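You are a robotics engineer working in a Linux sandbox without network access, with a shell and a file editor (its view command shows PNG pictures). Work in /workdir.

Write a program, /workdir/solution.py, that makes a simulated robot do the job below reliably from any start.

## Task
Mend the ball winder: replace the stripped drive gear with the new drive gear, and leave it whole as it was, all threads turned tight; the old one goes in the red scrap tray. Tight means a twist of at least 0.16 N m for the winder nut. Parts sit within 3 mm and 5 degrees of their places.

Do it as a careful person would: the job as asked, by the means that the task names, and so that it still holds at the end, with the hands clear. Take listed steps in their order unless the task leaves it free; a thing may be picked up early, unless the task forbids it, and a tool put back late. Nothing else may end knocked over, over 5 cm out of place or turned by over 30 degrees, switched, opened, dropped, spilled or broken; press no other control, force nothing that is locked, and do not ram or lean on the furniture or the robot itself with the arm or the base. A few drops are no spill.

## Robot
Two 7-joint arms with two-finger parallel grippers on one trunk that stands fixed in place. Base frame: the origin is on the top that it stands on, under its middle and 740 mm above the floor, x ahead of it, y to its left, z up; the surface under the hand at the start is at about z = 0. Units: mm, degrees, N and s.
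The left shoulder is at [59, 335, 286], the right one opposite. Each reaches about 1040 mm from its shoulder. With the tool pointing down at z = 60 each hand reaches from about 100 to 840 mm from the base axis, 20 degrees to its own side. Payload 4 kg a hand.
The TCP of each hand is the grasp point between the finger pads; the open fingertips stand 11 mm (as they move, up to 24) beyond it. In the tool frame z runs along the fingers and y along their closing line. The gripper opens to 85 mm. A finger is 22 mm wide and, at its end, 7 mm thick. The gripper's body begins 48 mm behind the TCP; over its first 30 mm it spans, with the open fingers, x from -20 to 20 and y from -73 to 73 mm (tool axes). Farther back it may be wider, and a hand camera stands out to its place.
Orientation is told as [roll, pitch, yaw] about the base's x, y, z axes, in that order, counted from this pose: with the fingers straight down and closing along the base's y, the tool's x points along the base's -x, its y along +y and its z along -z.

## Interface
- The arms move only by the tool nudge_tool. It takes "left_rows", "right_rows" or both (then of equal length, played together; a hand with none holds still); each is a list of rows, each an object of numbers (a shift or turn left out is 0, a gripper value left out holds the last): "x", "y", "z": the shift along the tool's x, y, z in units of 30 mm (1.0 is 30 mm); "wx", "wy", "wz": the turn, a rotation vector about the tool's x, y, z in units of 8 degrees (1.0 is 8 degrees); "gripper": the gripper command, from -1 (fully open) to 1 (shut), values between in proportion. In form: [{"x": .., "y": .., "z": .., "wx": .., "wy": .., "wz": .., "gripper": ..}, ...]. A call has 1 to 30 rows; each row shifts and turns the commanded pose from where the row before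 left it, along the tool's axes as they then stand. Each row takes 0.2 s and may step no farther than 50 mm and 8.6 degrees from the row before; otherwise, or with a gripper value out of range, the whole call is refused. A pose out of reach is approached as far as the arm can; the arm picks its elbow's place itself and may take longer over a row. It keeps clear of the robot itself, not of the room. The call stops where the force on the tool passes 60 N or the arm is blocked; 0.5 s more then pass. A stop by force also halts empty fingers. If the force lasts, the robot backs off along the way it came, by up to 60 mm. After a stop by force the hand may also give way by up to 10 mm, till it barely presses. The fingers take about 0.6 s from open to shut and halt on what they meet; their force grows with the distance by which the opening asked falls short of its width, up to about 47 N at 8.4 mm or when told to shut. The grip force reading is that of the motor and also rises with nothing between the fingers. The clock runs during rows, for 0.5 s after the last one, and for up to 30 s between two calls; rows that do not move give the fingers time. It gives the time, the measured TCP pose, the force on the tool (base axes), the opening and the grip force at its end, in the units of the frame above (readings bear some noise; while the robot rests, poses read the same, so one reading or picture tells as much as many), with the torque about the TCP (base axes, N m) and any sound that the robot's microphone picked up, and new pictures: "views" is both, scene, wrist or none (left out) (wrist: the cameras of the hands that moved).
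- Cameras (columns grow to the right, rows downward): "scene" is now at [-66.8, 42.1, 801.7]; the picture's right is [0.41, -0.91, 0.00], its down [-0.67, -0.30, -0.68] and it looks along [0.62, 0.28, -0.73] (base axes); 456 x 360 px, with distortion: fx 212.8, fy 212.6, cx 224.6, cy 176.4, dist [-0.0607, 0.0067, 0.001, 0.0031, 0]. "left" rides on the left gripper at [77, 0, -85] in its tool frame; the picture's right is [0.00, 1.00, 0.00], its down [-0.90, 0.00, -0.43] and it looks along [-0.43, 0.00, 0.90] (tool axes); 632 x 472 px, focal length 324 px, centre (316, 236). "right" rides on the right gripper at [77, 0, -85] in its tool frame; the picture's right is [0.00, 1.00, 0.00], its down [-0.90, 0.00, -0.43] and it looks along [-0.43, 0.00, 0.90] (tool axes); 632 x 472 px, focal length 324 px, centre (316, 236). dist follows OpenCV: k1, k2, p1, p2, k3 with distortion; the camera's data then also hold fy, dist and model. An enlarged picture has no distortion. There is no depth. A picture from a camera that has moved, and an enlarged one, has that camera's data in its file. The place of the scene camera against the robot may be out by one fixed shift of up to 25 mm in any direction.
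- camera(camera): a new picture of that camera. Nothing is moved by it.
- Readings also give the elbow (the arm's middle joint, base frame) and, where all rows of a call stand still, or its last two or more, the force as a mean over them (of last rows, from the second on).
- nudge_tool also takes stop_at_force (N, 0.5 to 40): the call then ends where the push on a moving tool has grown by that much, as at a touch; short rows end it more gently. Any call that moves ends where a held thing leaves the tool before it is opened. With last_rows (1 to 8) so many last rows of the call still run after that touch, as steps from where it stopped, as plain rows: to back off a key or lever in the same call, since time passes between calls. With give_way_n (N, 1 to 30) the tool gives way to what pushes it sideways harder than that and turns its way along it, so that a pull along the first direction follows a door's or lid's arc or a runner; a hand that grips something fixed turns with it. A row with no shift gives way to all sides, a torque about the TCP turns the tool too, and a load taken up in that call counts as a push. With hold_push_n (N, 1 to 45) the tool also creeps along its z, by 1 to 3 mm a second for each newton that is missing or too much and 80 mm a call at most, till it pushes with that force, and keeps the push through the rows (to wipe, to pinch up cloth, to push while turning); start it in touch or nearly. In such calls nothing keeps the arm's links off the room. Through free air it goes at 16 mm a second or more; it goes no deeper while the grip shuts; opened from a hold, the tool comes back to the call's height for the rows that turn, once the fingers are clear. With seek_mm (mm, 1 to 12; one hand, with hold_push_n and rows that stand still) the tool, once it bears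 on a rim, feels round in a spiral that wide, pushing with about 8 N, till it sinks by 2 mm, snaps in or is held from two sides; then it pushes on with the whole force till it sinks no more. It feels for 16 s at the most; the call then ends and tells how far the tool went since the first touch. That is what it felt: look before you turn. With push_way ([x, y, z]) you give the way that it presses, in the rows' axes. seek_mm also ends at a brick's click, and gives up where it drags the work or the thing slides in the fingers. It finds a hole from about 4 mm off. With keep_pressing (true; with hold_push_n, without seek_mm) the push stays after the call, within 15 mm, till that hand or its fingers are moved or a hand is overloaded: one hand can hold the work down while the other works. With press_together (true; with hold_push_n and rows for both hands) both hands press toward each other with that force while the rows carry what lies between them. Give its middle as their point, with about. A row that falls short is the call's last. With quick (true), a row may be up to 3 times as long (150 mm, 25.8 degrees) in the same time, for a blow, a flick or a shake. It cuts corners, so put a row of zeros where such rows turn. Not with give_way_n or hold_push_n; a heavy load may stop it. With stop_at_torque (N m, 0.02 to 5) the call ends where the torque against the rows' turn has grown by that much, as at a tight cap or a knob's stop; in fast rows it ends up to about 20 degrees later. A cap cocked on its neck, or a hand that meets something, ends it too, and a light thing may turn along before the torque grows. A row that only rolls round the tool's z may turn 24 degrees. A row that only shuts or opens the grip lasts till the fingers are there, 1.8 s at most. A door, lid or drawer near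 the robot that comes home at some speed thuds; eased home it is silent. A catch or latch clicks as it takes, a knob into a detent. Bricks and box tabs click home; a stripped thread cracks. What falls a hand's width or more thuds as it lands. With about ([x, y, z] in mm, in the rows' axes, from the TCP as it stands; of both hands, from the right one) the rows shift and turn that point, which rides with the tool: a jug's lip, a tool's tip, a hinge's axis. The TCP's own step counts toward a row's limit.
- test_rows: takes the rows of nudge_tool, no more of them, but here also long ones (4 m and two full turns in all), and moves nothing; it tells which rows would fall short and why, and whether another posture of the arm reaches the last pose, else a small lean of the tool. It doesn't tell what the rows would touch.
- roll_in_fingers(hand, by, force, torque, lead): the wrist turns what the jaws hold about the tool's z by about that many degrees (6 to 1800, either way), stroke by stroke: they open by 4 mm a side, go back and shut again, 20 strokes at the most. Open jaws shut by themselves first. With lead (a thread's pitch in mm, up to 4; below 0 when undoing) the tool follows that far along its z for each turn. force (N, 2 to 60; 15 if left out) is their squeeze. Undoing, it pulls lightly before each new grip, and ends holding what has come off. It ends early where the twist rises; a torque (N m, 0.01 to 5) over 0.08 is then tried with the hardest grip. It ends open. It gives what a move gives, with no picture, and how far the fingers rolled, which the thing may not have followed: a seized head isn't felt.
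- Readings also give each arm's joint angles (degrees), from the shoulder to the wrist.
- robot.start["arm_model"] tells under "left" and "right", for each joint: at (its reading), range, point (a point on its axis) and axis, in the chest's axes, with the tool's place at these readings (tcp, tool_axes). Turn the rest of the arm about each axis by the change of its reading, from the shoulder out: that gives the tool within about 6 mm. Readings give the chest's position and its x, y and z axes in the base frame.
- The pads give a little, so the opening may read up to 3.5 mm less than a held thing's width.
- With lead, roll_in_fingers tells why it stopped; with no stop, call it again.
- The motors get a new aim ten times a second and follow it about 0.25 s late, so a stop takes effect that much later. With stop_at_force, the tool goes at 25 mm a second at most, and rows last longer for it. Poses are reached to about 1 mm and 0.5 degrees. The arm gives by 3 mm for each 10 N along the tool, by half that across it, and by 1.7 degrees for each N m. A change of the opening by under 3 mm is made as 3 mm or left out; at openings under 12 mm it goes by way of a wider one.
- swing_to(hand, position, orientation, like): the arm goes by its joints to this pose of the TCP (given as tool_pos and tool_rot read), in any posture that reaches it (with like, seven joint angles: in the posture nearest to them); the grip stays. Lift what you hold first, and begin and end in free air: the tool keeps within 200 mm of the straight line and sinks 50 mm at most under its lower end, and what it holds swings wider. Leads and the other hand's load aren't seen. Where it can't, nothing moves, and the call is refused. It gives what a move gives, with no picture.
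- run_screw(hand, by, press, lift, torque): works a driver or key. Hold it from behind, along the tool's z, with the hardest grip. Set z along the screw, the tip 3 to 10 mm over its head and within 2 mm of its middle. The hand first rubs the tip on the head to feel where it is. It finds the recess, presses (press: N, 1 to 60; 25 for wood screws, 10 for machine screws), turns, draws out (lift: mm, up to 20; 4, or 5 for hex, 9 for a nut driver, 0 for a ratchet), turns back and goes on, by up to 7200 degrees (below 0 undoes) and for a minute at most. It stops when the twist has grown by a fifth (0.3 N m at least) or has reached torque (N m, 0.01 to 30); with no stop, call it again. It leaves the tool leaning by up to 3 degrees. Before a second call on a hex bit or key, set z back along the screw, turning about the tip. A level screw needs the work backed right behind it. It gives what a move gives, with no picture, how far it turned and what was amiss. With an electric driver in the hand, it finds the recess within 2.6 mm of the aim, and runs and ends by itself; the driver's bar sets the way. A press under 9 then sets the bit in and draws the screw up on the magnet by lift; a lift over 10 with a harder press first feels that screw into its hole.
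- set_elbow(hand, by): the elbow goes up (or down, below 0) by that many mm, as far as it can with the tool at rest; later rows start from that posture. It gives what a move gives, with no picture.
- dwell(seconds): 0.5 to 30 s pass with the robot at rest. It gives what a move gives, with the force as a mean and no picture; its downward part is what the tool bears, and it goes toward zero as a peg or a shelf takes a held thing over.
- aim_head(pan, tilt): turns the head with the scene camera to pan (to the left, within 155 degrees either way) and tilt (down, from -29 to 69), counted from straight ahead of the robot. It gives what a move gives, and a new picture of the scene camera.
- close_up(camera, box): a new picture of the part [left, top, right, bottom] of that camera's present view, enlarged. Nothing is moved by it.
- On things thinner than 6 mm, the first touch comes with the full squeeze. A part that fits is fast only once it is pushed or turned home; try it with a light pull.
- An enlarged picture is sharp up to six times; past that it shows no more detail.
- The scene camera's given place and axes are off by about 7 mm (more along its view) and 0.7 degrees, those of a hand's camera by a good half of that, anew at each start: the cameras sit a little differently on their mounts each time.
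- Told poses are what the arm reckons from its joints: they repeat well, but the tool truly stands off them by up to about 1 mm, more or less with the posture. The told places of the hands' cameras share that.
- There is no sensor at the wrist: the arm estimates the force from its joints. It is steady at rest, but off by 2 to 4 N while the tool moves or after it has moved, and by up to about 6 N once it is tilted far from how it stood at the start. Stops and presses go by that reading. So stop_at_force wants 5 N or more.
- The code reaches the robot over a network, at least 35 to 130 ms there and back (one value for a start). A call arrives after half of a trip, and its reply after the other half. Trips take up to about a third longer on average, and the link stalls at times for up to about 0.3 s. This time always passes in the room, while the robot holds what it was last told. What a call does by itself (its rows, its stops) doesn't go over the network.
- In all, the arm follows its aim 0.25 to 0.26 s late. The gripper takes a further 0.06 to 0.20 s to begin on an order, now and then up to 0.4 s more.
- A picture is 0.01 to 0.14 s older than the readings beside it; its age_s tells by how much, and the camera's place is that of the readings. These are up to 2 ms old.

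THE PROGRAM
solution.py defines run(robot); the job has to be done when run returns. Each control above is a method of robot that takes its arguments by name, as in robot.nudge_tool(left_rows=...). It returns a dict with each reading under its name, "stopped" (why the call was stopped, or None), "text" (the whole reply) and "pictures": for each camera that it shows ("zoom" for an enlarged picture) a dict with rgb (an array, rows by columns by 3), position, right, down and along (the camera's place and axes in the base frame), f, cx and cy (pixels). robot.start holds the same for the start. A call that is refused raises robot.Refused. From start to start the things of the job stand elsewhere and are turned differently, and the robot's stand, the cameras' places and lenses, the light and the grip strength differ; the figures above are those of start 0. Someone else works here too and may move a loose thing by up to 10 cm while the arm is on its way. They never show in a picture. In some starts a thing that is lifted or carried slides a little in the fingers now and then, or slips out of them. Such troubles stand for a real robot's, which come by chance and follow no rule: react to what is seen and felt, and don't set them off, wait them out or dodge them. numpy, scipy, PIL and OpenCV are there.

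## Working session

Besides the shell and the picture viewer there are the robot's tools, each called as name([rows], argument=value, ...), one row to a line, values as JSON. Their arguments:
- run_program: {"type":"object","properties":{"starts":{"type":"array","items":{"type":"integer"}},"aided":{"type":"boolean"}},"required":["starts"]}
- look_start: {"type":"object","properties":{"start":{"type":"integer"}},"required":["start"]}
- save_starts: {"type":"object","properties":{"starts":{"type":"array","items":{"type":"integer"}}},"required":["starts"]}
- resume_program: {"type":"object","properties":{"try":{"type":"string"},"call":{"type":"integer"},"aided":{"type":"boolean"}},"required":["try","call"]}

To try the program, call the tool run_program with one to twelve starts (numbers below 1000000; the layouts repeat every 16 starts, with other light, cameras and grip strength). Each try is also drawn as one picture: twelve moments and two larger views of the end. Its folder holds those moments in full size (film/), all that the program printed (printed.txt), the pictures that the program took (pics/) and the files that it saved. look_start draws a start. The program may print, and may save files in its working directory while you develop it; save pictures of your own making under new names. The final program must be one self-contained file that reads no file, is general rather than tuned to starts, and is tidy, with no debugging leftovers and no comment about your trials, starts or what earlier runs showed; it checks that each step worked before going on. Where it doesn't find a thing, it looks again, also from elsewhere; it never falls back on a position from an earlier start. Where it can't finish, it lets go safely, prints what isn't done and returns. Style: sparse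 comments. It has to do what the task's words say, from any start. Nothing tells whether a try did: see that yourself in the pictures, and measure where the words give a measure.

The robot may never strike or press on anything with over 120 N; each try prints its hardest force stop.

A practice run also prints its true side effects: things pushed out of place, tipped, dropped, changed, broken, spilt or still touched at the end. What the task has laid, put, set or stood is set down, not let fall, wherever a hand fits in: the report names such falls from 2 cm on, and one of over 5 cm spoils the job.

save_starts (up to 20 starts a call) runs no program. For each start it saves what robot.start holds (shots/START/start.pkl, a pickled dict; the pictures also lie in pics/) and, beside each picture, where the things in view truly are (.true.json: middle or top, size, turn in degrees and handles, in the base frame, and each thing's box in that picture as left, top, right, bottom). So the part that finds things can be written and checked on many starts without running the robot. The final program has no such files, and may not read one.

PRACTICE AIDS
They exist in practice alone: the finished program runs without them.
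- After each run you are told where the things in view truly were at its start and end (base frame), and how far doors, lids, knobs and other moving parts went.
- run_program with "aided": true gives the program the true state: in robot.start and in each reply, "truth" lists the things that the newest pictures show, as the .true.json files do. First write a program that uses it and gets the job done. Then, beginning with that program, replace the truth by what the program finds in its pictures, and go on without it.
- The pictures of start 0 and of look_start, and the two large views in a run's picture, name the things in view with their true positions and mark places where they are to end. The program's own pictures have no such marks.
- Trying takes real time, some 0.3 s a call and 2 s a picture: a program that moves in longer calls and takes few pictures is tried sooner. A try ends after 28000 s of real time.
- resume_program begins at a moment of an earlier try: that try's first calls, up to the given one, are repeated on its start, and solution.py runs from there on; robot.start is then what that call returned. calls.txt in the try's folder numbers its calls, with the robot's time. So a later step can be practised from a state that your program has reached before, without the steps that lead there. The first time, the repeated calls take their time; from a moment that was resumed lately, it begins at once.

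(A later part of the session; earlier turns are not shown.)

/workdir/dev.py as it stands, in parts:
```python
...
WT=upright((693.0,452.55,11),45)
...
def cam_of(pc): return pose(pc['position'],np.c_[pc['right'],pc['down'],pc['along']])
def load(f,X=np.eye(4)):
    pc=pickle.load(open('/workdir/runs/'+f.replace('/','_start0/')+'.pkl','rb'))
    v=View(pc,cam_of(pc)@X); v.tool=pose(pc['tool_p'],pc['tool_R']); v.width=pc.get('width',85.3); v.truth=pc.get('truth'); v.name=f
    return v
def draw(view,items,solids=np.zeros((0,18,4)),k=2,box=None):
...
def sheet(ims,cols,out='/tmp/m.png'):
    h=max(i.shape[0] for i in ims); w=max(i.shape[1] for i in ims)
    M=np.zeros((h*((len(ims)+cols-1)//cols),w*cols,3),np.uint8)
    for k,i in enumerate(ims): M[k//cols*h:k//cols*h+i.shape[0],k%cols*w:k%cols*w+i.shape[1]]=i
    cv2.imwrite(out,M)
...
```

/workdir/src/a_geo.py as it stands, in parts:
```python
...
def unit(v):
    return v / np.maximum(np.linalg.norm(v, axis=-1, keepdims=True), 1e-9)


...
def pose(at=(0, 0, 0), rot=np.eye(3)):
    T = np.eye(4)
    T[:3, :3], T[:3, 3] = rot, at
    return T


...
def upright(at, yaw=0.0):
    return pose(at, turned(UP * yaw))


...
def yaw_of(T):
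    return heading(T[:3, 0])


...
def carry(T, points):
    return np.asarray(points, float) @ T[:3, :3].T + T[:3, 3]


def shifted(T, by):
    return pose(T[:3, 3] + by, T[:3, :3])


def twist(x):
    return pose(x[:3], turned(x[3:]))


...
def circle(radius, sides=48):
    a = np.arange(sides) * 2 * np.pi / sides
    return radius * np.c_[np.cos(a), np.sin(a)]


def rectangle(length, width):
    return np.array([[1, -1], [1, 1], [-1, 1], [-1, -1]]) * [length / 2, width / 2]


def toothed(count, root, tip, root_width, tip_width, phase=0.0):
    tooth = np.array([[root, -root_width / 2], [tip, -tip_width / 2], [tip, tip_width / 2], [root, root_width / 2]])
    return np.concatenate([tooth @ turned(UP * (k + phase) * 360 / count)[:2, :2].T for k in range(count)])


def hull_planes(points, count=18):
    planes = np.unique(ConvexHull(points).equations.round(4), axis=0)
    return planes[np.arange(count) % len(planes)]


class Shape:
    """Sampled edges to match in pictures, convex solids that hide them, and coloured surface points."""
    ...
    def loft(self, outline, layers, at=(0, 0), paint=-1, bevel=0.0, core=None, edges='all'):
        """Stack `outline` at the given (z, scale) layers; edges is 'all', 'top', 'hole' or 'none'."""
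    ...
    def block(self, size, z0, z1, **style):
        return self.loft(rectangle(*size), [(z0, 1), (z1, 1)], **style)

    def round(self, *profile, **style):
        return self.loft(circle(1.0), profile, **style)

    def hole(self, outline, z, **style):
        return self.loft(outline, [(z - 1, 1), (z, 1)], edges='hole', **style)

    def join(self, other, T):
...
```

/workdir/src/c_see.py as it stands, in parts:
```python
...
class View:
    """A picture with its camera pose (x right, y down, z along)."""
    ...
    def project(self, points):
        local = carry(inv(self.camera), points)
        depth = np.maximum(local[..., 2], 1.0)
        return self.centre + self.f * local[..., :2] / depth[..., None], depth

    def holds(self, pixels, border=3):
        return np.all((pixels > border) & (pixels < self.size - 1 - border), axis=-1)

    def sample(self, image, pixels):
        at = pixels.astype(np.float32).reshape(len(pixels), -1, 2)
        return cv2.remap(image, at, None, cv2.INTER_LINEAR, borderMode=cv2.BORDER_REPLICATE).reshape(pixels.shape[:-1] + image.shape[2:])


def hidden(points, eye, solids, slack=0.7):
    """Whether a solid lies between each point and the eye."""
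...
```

View /tmp/m.png

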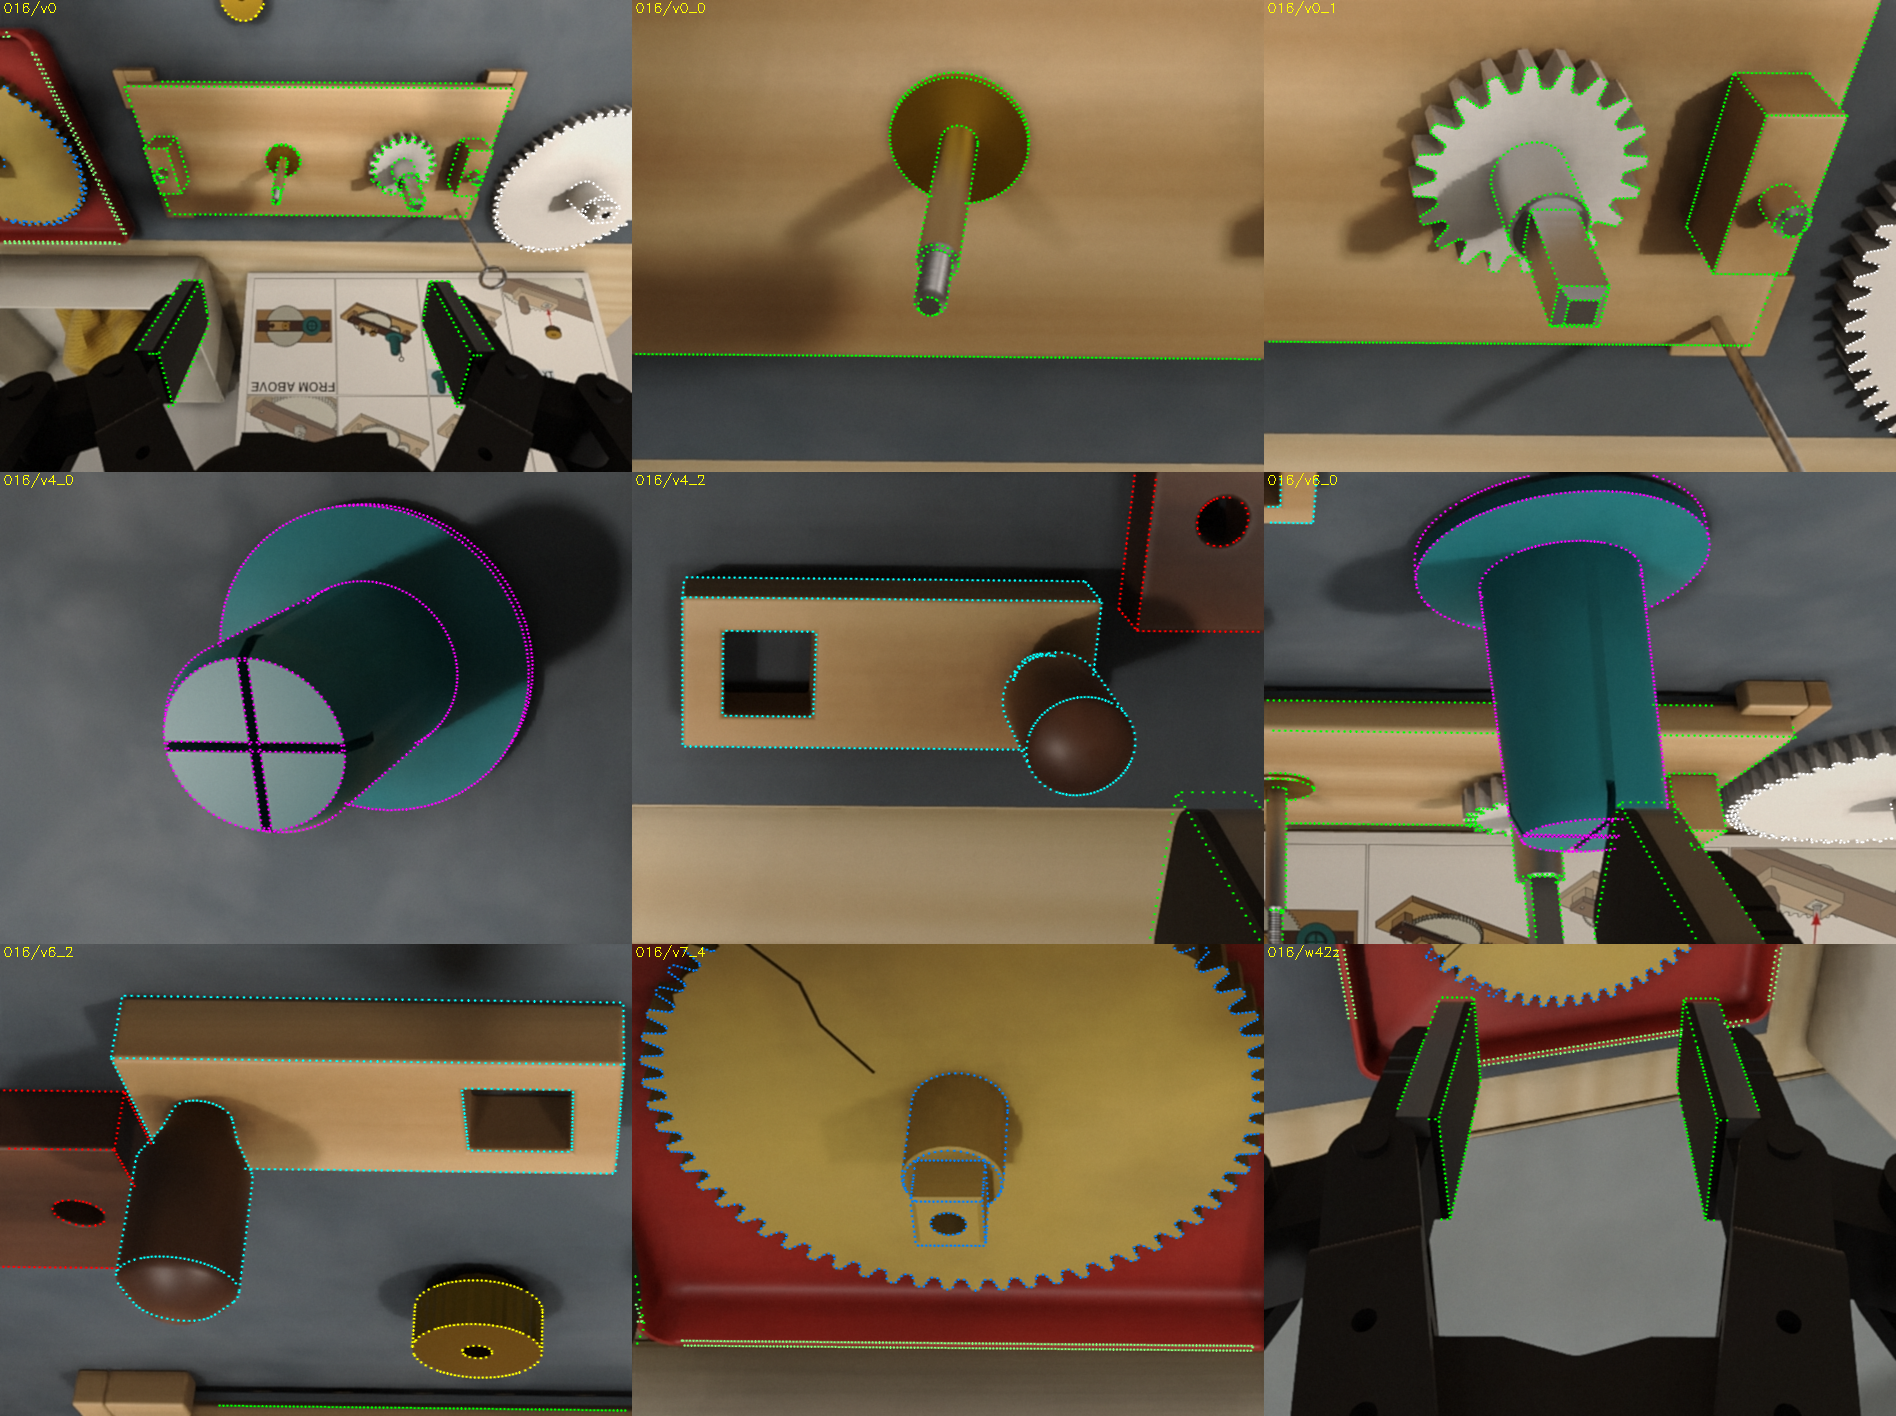

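```bash
cd /workdir; cat > src/b_parts.py <<'EOF'

MAT, TEAL, RED, YELLOW, WHITE, WOOD, BROWN, BRASS = range(8)
GEAR_X, PINION_X, POST_X = -30.0, 70.0, 125.0


def base_shape():
    s = Shape().block((289.8, 120), 5.6, 17.7, paint=WOOD, bevel=2.1)
    for x in (-POST_X, POST_X):
        s.block((18.1, 42), 17.7, 39.9, at=(x, 0), bevel=1.1)
        s.round((40, 4), (49.7, 4), (51.1, 2.85), at=(x, 0))
    s.round((17.7, 14.8), (19.9, 14.8), at=(GEAR_X, 0))
    s.round((20, 4), (66.7, 4), at=(GEAR_X, 0)).round((66.7, 2.9), (79.3, 2.9), (80.8, 2), at=(GEAR_X, 0))
    s.loft(toothed(20, 22, 27.25, 4.64, 2.4, 0.5), [(20, 1), (30, 1)], at=(PINION_X, 0), core=circle(25), edges='top')
    s.round((30, 8.95), (53.5, 8.95), at=(PINION_X, 0))
    s.loft(rectangle(10, 10), [(54, 1), (83, 1), (85, 0.6)], at=(PINION_X, 0))
    for corner in rectangle(274, 104):
        s.block((36, 36), 0, 13, at=corner, edges='none')
    s.block((4, 4), 18, 97, at=(132, -45), edges='none').block((22, 22), 97, 119, at=(132, -45), edges='none')
    return s


def hub_shape(paint=-1):
    s = Shape().round((10, 11.9), (33.25, 11.9), (34, 11.3), paint=paint)
    return s.loft(rectangle(16, 16), [(34, 1), (44.7, 1), (46, 0.85)], paint=paint).hole(circle(4.1), 46)


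def gear_shape(paint):
    teeth = toothed(60, 72.23, 77.35, 5.13, 2.42)
    return hub_shape(paint).loft(teeth, [(0, 1), (10, 1)], paint=paint, core=circle(75), edges='top')


def bridge_shape():
    s = Shape().block((276, 41.8), 0, 12, paint=BROWN, bevel=0.8)
    for x, radius in ((-POST_X, 4.3), (GEAR_X, 12.7), (PINION_X, 9.8), (POST_X, 4.3)):
        s.hole(circle(radius), 12, at=(x, 0), bevel=0.8)
    return s


def crank_shape():
    s = Shape().block((76, 30), 0, 11.8, at=(-22, 0), paint=WOOD, bevel=0.5).hole(rectangle(16.7, 16.7), 11.8, bevel=0.5)
    return s.round((12, 4.7), (16, 6), (21.6, 8.8), (41.5, 8.85), (44.3, 6.3), (46, 2.5), at=(-50, 0), paint=BROWN)


def nut_shape():
    s = Shape().round((0, 8), (5, 8), edges='none')
    return s.round((5, 13.83), (15, 13.83), paint=BRASS).hole(circle(3.2), 15)


def bobbin_shape():
    s = Shape().round((0, 36), (6, 36), (9, 19.85), (69.7, 17.45), (75, 15.1), paint=TEAL)
    return s.hole(rectangle(29, 1.65), 75).hole(rectangle(1.65, 29), 75)


def tray_shape():
    s = Shape().block((180, 180), 0, 4, paint=RED, edges='none')
    for size, at in (((170, 3), (0, 93.5)), ((170, 3), (0, -93.5)), ((3, 170), (93.5, 0)), ((3, 170), (-93.5, 0))):
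        s.block(size, 0, 22, at=at, paint=RED, bevel=0.8, edges='top')
    return s


def fingertip(width):
    return np.sqrt(57.5 ** 2 - (width / 2 - 5.7) ** 2) - 33


def hand_solids(width):
    """Convex pieces that cover the gripper, in the tool frame."""
    tip, half = fingertip(width), width / 2
    pieces = [[(x, y, z) for x in (-38, 38) for y in (-40, 40) for z in (-140, -64)]]
    for side in (-1, 1):
        for depth, corners in ((12, ((half - 0.3, tip), (half + 9, tip), (half + 18, tip - 15), (half + 22, tip - 40), (half - 0.3, tip - 40))),
                               (21, ((half - 2, tip - 40), (half + 24, tip - 36), (78, -56), (60, -95), (5, -85)))):
            pieces.append([(x, side * y, z) for x in (-depth, depth) for y, z in corners])
    return np.array([hull_planes(np.array(piece, float)) for piece in pieces])

EOF
cat > /tmp/t2.py <<'EOF'
exec(open('/workdir/dev.py').read())
X=twist(np.array([0.7,2.37,-6.66,-.39,0,-.24]))
def mask(v):
    ys,xs=np.mgrid[0:472:2,0:632:2]; px=np.c_[xs.ravel(),ys.ravel()]
    P=carry(v.camera,np.c_[(px-v.centre)/v.f,np.ones(len(px))]*300)
    m=hidden(P,v.camera[:3,3],hand_solids(v.width)@inv(v.tool),0).reshape(xs.shape).astype(np.uint8)
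    im=np.clip((v.rgb/255)**.6*255,0,255).astype(np.uint8)[:,:,::-1].copy()
    cs,_=cv2.findContours(cv2.resize(m,(632,472),interpolation=cv2.INTER_NEAREST),cv2.RETR_LIST,cv2.CHAIN_APPROX_NONE)
    cv2.drawContours(im,cs,-1,(0,255,0),1); return im
ims=[mask(load('016/w%d'%w,X)) for w in (85,70,55,42,30,20)]
G=gear_shape(WHITE)
for n in ('010/h1z','010/h3z'):
    v=load(n,X); v0=load(n[:-1],X); r=fit(G,upright((892,602.3,11),140.4),[v0,v],hand_solids(v.width)@inv(v.tool),[2,2,2,1,1,1],3); print(r.score,r.T[:3,3],yaw_of(r.T)); ims.append(draw(v,[(G,r.T)],k=1))
sheet(ims,3)
EOF
python3 /tmp/t2.py
```

```text
0.6624823459615883 [891.61 602.29  11.28] 140.38490695686755
0.7463909504617497 [892.31 600.16  11.36] 140.33217929276756
```

View /tmp/m.png

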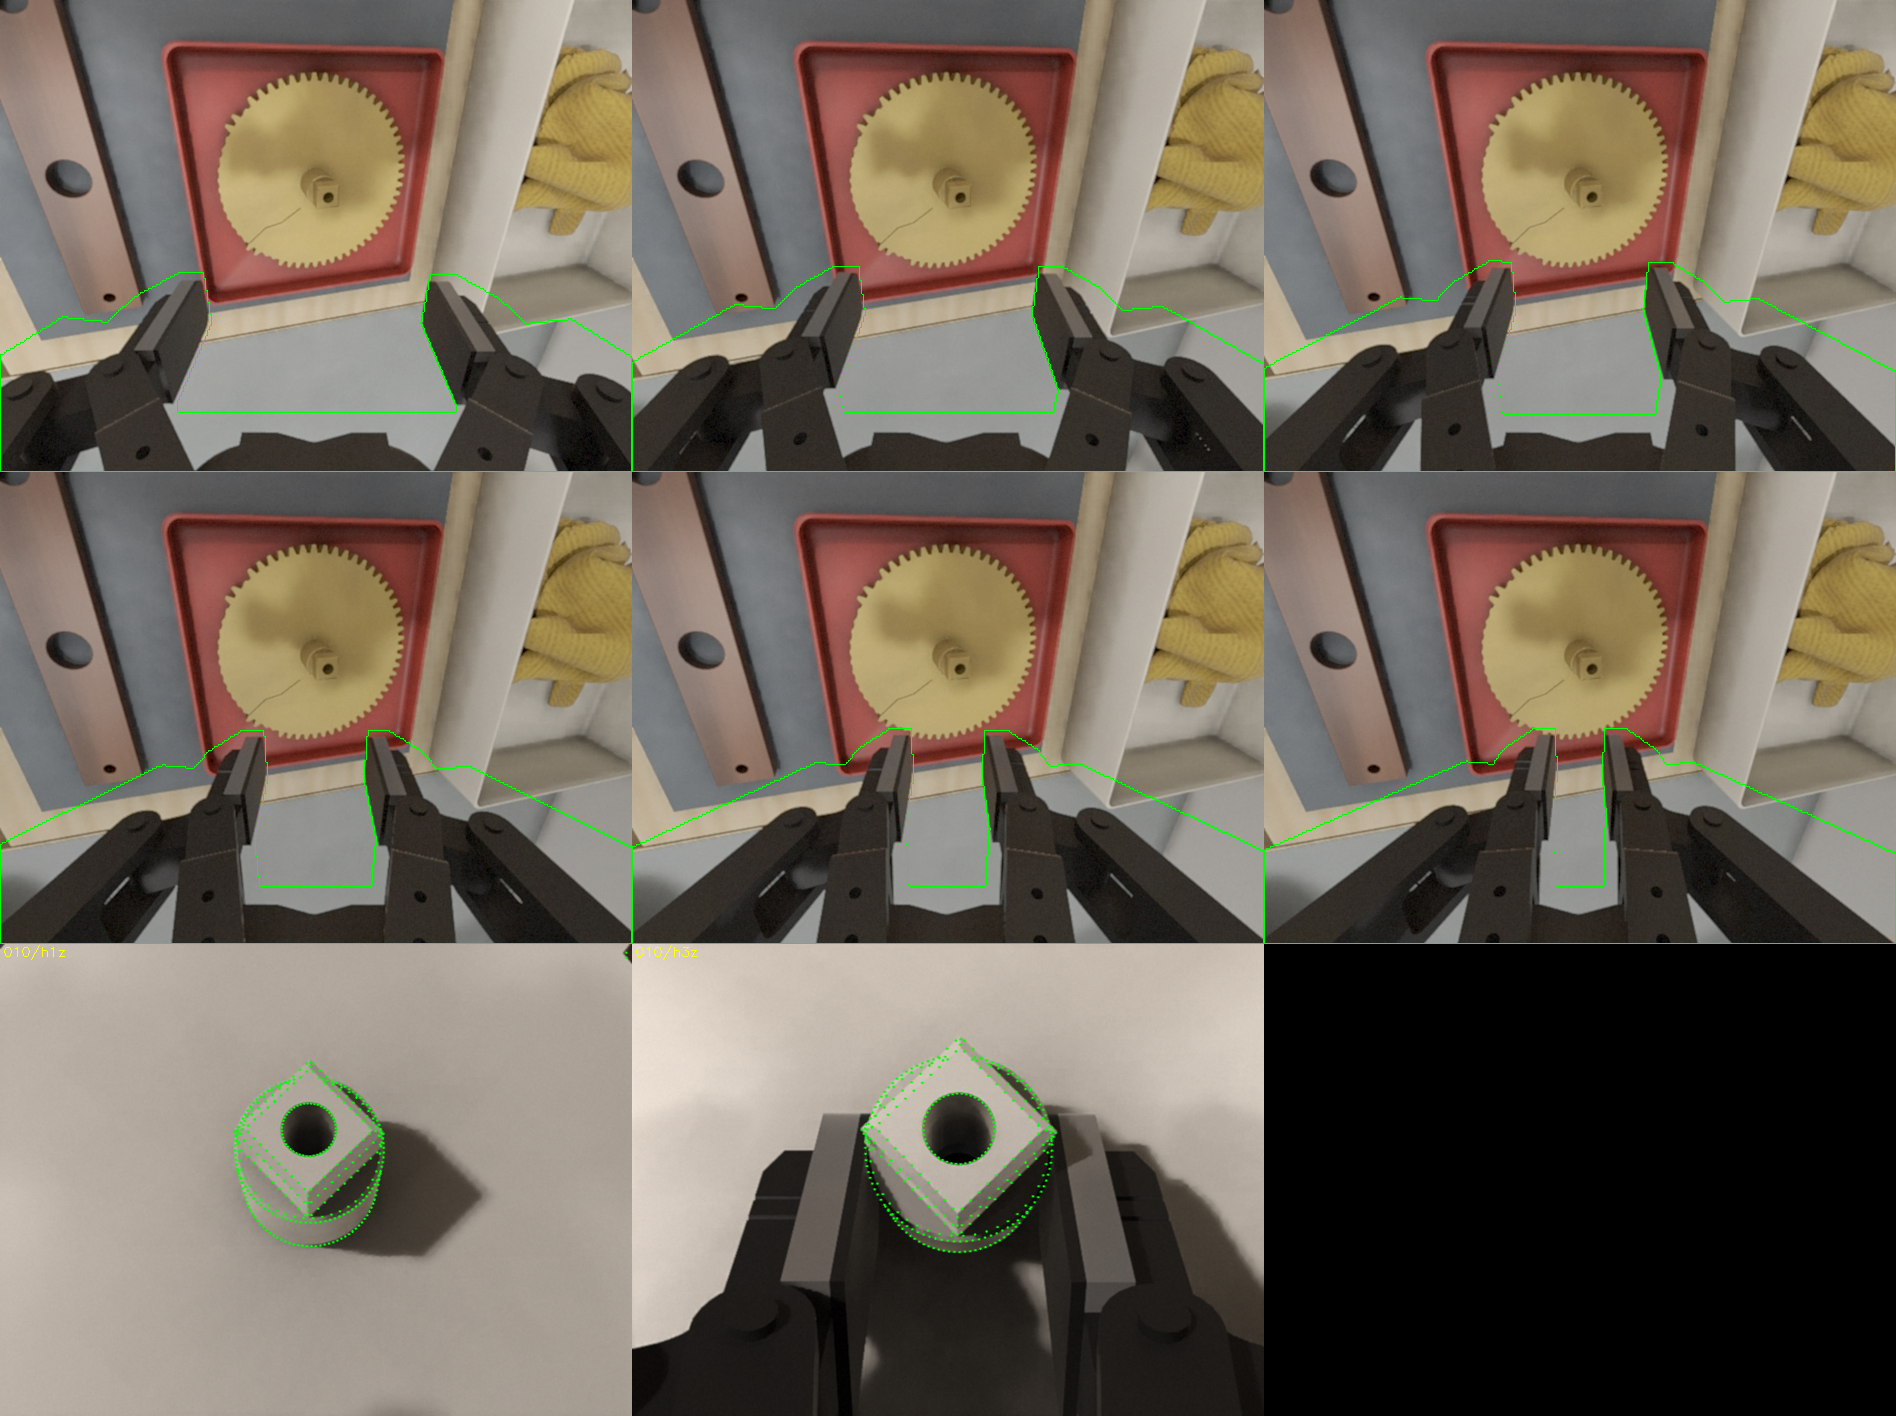

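```bash
cd /workdir; cat > /tmp/t3.py <<'EOF'
exec(open('/workdir/dev.py').read())
import matplotlib; matplotlib.use('Agg'); import matplotlib.pyplot as plt
EOF
python3 -c "import matplotlib" ; cat > /tmp/t3.py <<'EOF'
exec(open('/workdir/dev.py').read())
SH=dict(base=base_shape(),old=gear_shape(YELLOW),new=gear_shape(WHITE),bridge=bridge_shape(),crank=crank_shape(),nut=nut_shape(),bobbin=bobbin_shape(),tray=tray_shape())
SE=dict(base=(0,0,0),old=(-30,0,20),bridge=(0,0,40),crank=(-30,0,54),nut=(-30,0,67),bobbin=(70,0,54))
A=Shape()
for n,p in SE.items(): A.join(SH[n],pose(p))
names='MAT TEAL RED YELLOW WHITE WOOD BROWN BRASS'.split()
def stats(v,items,WT):
    sol=np.concatenate([s.solids@inv(T) for s,T in items]+[hand_solids(v.width)@inv(v.tool)])
    out={}
    g=np.array([(u,w,0) for u in range(-380,380,10) for w in range(80,210,10)],float)
    P=[carry(WT,g)];C=[np.zeros(len(g),int)]
    for s,T in items:
        p=carry(T,s.skin[:,:3]); ok=((s.skin[:,3:]@T[:3,:3].T)*unit(v.camera[:3,3]-p)).sum(1)>.3
        P.append(p[ok]);C.append(s.paint[ok])
    P=np.concatenate(P);C=np.concatenate(C); px,_=v.project(P); ok=v.holds(px)&~hidden(P,v.camera[:3,3],sol)
    col=v.sample(cv2.GaussianBlur(v.rgb,(0,0),1),px[ok][:,None])[:,0]; C=C[ok]
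    return {c:col[C==c] for c in range(8) if (C==c).sum()>10}
def lc(c): l=np.log(c+6); return np.c_[l[:,0]-l[:,1],l[:,2]-l[:,1],l.mean(1)]
for s in range(16):
    d=pickle.load(open(f'/workdir/shots/{s}/start.pkl','rb')); pc=d['pictures']['left']
    v=View(pc,cam_of(pc)); v.width=85; v.tool=pose(d['left_tool_pos'],Rotation.from_euler('xyz',d['left_tool_rot'],degrees=True).as_matrix()@TOOL_DOWN)
    T=WT if s!=10 else shifted(WT,[-35.4,35.4,0])
    r=fit(A,T,[v],hand_solids(85)@inv(v.tool),[5,5,5,.5,.5,.5],12)
    items=[(A,r.T),(SH['tray'],r.T@pose((-290,0,0)))]
    for t in json.load(open(f'/workdir/shots/{s}/pics/000_left.true.json'))['things']:
        if t['name'].startswith('new'): items.append((SH['new'],r.T@inv(T)@upright(t['centre'][:2]+[11])))
    st=stats(v,items,r.T); m=np.median(lc(st[0]),0)
    print(s,'%.2f'%r.score,m,' '.join('%s %s'%(names[c][:3],np.median(lc(st[c]),0)-m) for c in st if c))
X=twist(np.array([0.7,2.37,-6.66,-.39,0,-.24]))
P=pickle.load(open('/tmp/bundle.pkl','rb'))['P']
al={}
for k in ['016/v%d'%i for i in range(9)]+['009/e0','009/e1','009/e2','010/h0']:
    v=load(k,X); st=stats(v,[(SH[n],T) for n,T in P.items()],WT)
    if 0 not in st: continue
    m=np.median(lc(st[0]),0)
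    print(k,m,' '.join('%s %s'%(names[c][:3],np.median(lc(st[c]),0)-m) for c in st if c))
    for c in st: al.setdefault(c,[]).append(lc(st[c])-m)
for c in al: print(names[c],*np.percentile(np.concatenate(al[c]),[5,25,50,75,95],axis=0).T)
EOF
python3 /tmp/t3.py
```

```text
0 0.41 [-0.04  0.02  4.32] TEA [-0.86 -0.   -0.18] RED [ 1.14 -0.21 -0.33] YEL [ 0.26 -0.68  0.04] WHI [ 0.09 -0.08  1.  ] WOO [ 0.28 -0.42  0.11] BRO [ 0.43 -0.35 -0.56] BRA [ 0.47 -1.12 -0.69]
1 0.41 [-0.09  0.03  4.4 ] TEA [-0.91  0.   -0.03] RED [ 1.13 -0.21 -0.43] YEL [ 0.26 -0.7   0.16] WHI [ 0.1  -0.08  1.07] WOO [ 0.3  -0.42  0.14] BRO [ 0.44 -0.32 -0.3 ] BRA [ 0.4  -0.76 -0.62]
2 0.52 [-0.12  0.02  4.56] TEA [-0.8  -0.02 -0.6 ] RED [ 1.11 -0.21 -0.38] YEL [ 0.29 -0.69 -0.38] WHI [ 0.11 -0.08  0.34] WOO [ 0.32 -0.44 -0.31] BRO [ 0.42 -0.33 -1.  ] BRA [ 0.49 -1.3  -1.05]
3 0.48 [-0.11  0.11  4.36] TEA [-0.9  -0.01 -0.03] RED [ 1.12 -0.21 -0.04] YEL [ 0.26 -0.67  0.19] WHI [ 0.1  -0.1   1.06] WOO [ 0.29 -0.41  0.31] BRO [ 0.44 -0.34 -0.28] BRA [ 0.47 -1.2  -0.46]
4 0.42 [-0.13  0.08  4.56] TEA [-0.73 -0.03 -0.72] RED [ 1.15 -0.22 -0.64] YEL [ 0.29 -0.68 -0.4 ] WHI [ 0.1  -0.09  0.69] WOO [ 0.32 -0.44 -0.33] BRO [ 0.41 -0.33 -1.04] BRA [ 0.47 -1.29 -1.04]
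5 0.50 [ 0.05 -0.1   4.08] TEA [-0.94  0.01  0.17] RED [ 1.13 -0.22  0.02] YEL [ 0.22 -0.68  0.55] WHI [ 0.08 -0.06  1.16] WOO [ 0.26 -0.4   0.63] BRO [ 0.45 -0.33 -0.09]
6 0.55 [-0.08  0.    4.66] TEA [-0.89 -0.   -0.42] RED [ 1.13 -0.21 -0.61] YEL [ 0.26 -0.71 -0.17] WHI [ 0.06 -0.04  0.8 ] WOO [ 0.29 -0.44 -0.16] BRO [ 0.45 -0.36 -0.71] BRA [ 0.47 -1.27 -0.77]
7 0.57 [-0.05 -0.03  4.65] TEA [-0.89 -0.   -0.02] RED [ 1.1  -0.21 -0.56] YEL [ 0.24 -0.64 -0.17] WHI [0.05 0.02 0.91] WOO [ 0.28 -0.4   0.15] BRO [ 0.42 -0.33 -0.25]
8 0.55 [-0.13  0.05  4.89] TEA [-0.73 -0.03 -0.66] RED [ 1.1  -0.21 -0.61] YEL [ 0.25 -0.67 -0.27] WHI [ 0.13 -0.05  0.67] WOO [ 0.28 -0.42 -0.2 ] BRO [ 0.41 -0.34 -0.94] BRA [ 0.47 -1.33 -0.93]
9 0.50 [-0.08 -0.    4.89] TEA [-0.76 -0.02 -0.73] RED [ 1.04 -0.2  -0.41] YEL [ 0.28 -0.67 -0.42] WHI [ 0.08 -0.06  0.64] WOO [ 0.29 -0.42 -0.37] BRO [ 0.41 -0.33 -1.07] BRA [ 0.48 -1.27 -1.17]
10 0.44 [-0.08  0.04  4.74] TEA [-0.84 -0.   -0.46] RED [ 1.09 -0.2  -0.46] YEL [ 0.25 -0.65 -0.11] WHI [ 0.1  -0.09  0.75] WOO [ 0.31 -0.44 -0.21] BRO [ 0.41 -0.33 -0.79] BRA [ 0.48 -1.27 -0.93]
11 0.40 [-0.17  0.12  4.58] TEA [-0.88 -0.01 -0.27] RED [ 1.14 -0.21 -0.5 ] YEL [ 0.28 -0.68 -0.22] WHI [ 0.11 -0.09  0.87] WOO [ 0.3  -0.43 -0.11] BRO [ 0.41 -0.34 -0.77] BRA [ 0.46 -1.13 -0.84]
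12 0.52 [-0.07  0.01  4.34] TEA [-0.92 -0.   -0.05] RED [ 1.15 -0.22 -0.21] YEL [ 0.25 -0.67  0.18] WHI [ 0.1  -0.08  1.05] WOO [ 0.29 -0.41  0.39] BRO [ 0.44 -0.3  -0.26]
13 0.52 [-0.14  0.12  4.38] TEA [-0.95 -0.01 -0.04] RED [ 1.15 -0.21 -0.4 ] YEL [ 0.26 -0.69  0.24] WHI [ 0.11 -0.1   1.04] WOO [ 0.3  -0.41  0.2 ] BRO [ 0.44 -0.3  -0.28] BRA [ 0.17 -0.17 -0.93]
14 0.48 [-0.09  0.02  4.73] TEA [-0.9  -0.   -0.36] RED [ 1.04 -0.22 -0.43] YEL [ 0.26 -0.65 -0.59] WHI [ 0.06 -0.03  0.71] WOO [ 0.27 -0.41 -0.36] BRO [ 0.4  -0.35 -1.06] BRA [ 0.46 -1.24 -1.06]
15 0.61 [-0.05 -0.03  4.91] TEA [-0.81 -0.01 -0.54] RED [ 1.09 -0.21 -0.56] YEL [ 0.24 -0.67 -0.28] WHI [0.05 0.03 0.65] WOO [ 0.27 -0.41 -0.2 ] BRO [ 0.41 -0.31 -0.91] BRA [ 0.47 -1.29 -0.89]
016/v0 [-0.04  0.02  4.68] RED [ 1.04 -0.2  -1.  ] YEL [ 0.21 -0.67 -0.  ] WHI [ 0.09 -0.09  0.66] WOO [ 0.26 -0.41  0.18] BRA [ 0.29 -1.28 -0.07]
016/v1 [-0.03  0.02  4.55] TEA [-0.57 -0.   -0.02] RED [ 1.04 -0.19 -1.  ] YEL [ 0.21 -0.64  0.16] WHI [ 0.08 -0.08  0.74] WOO [ 0.24 -0.33  0.36] BRA [ 0.05 -0.17  0.81]
016/v2 [-0.04  0.02  4.51] TEA [-0.55 -0.01  0.13] RED [ 1.03 -0.19 -1.02] YEL [ 0.26 -0.68 -0.17] WOO [ 0.26 -0.41  0.23] BRO [ 0.35 -0.21 -0.47] BRA [ 0.05 -0.27  0.82]
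016/v3 [-0.04  0.02  4.46] TEA [-0.54 -0.01  0.07] RED [ 1.05 -0.17 -0.79] YEL [ 0.21 -0.65  0.14] WHI [ 0.09 -0.08  0.91] WOO [ 0.24 -0.36  0.42] BRO [ 0.4  -0.28 -0.76] BRA [ 0.07 -0.61  0.72]
016/v4 [-0.04  0.02  4.42] TEA [-0.66 -0.03 -0.38] RED [ 1.06 -0.16 -1.13] WOO [ 0.24 -0.34  0.51] BRO [ 0.34 -0.19 -0.33] BRA [ 0.29 -1.25  0.05]
016/v5 [-0.04  0.02  4.28] TEA [-0.88  0.01 -0.13] RED [ 1.16 -0.21 -0.66] WOO [ 0.26 -0.37  0.69] BRO [ 0.44 -0.29 -0.47] BRA [ 0.42 -1.18 -0.47]
016/v6 [-0.05  0.03  4.47] TEA [-0.93 -0.   -0.39] RED [ 1.11 -0.22 -0.98] YEL [ 0.35 -0.81 -0.37] WHI [ 0.1  -0.1   0.35] WOO [ 0.27 -0.38  0.39] BRO [ 0.45 -0.3  -0.48] BRA [ 0.37 -0.99 -0.66]
016/v7 [-0.04  0.02  4.12] RED [ 1.11 -0.22 -0.5 ] YEL [ 0.23 -0.72  0.48] WOO [ 0.26 -0.37  0.79] BRO [ 0.4  -0.25 -0.16] BRA [ 0.39 -1.2  -0.33]
016/v8 [-0.04  0.03  4.23] RED [ 1.12 -0.23 -0.48] YEL [ 0.21 -0.7   0.42] WOO [ 0.3  -0.42  0.12] BRO [ 0.33 -0.21  0.08]
009/e0 [-0.03  0.02  4.69] TEA [-0.62 -0.01 -0.  ] RED [ 0.99 -0.17 -0.66] YEL [ 0.2  -0.61  0.2 ] WOO [ 0.25 -0.34  0.35] BRO [ 0.37 -0.25 -0.83] BRA [ 0.05 -0.15  0.78]
009/e1 [-0.04  0.02  4.51] TEA [-0.61 -0.01 -0.15] RED [ 1.06 -0.19 -0.87] YEL [ 0.42 -0.62 -0.65] WOO [ 0.25 -0.38  0.28] BRO [ 0.37 -0.24 -0.55] BRA [ 0.22 -0.79  0.38]
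009/e2 [-0.03  0.02  4.45] RED [ 1.08 -0.2  -0.6 ] YEL [ 0.21 -0.63  0.22] WHI [ 0.08 -0.08  0.9 ] WOO [ 0.27 -0.41  0.35] BRA [ 0.43 -1.36 -0.68]
010/h0 [-0.03  0.02  4.68] WHI [ 0.08 -0.08  0.55] WOO [ 0.25 -0.4  -0.09]
MAT [-0.02 -0.01  0.    0.01  0.07] [-0.04 -0.01  0.    0.01  0.02] [-0.77 -0.2   0.    0.1   0.3 ]
RED [0.25 0.92 1.07 1.18 1.31] [-0.5  -0.25 -0.21 -0.16 -0.06] [-1.66 -1.1  -0.72 -0.44 -0.02]
YELLOW [0.2  0.21 0.21 0.28 0.7 ] [-0.84 -0.72 -0.67 -0.62 -0.52] [-1.2  -0.13  0.17  0.37  0.62]
WHITE [0.06 0.08 0.08 0.09 0.11] [-0.12 -0.09 -0.08 -0.08 -0.07] [-0.19  0.52  0.65  0.79  0.97]
WOOD [0.21 0.23 0.25 0.27 0.33] [-0.49 -0.43 -0.38 -0.33 -0.28] [-0.45  0.15  0.36  0.51  0.8 ]
BRASS [0.04 0.08 0.28 0.38 0.45] [-1.37 -1.18 -0.82 -0.38 -0.08] [-1.14 -0.66 -0.26  0.67  0.86]
TEAL [-1.   -0.85 -0.66 -0.42 -0.13] [-0.07 -0.02 -0.01  0.    0.02] [-1.09 -0.55 -0.12  0.14  0.49]
BROWN [0.21 0.32 0.39 0.44 0.48] [-0.36 -0.3  -0.25 -0.19 -0.11] [-1.34 -0.62 -0.34 -0.11  0.18]Traceback (most recent call last):
  File "<string>", line 1, in <module>
    import matplotlib
ModuleNotFoundError: No module named 'matplotlib'
```

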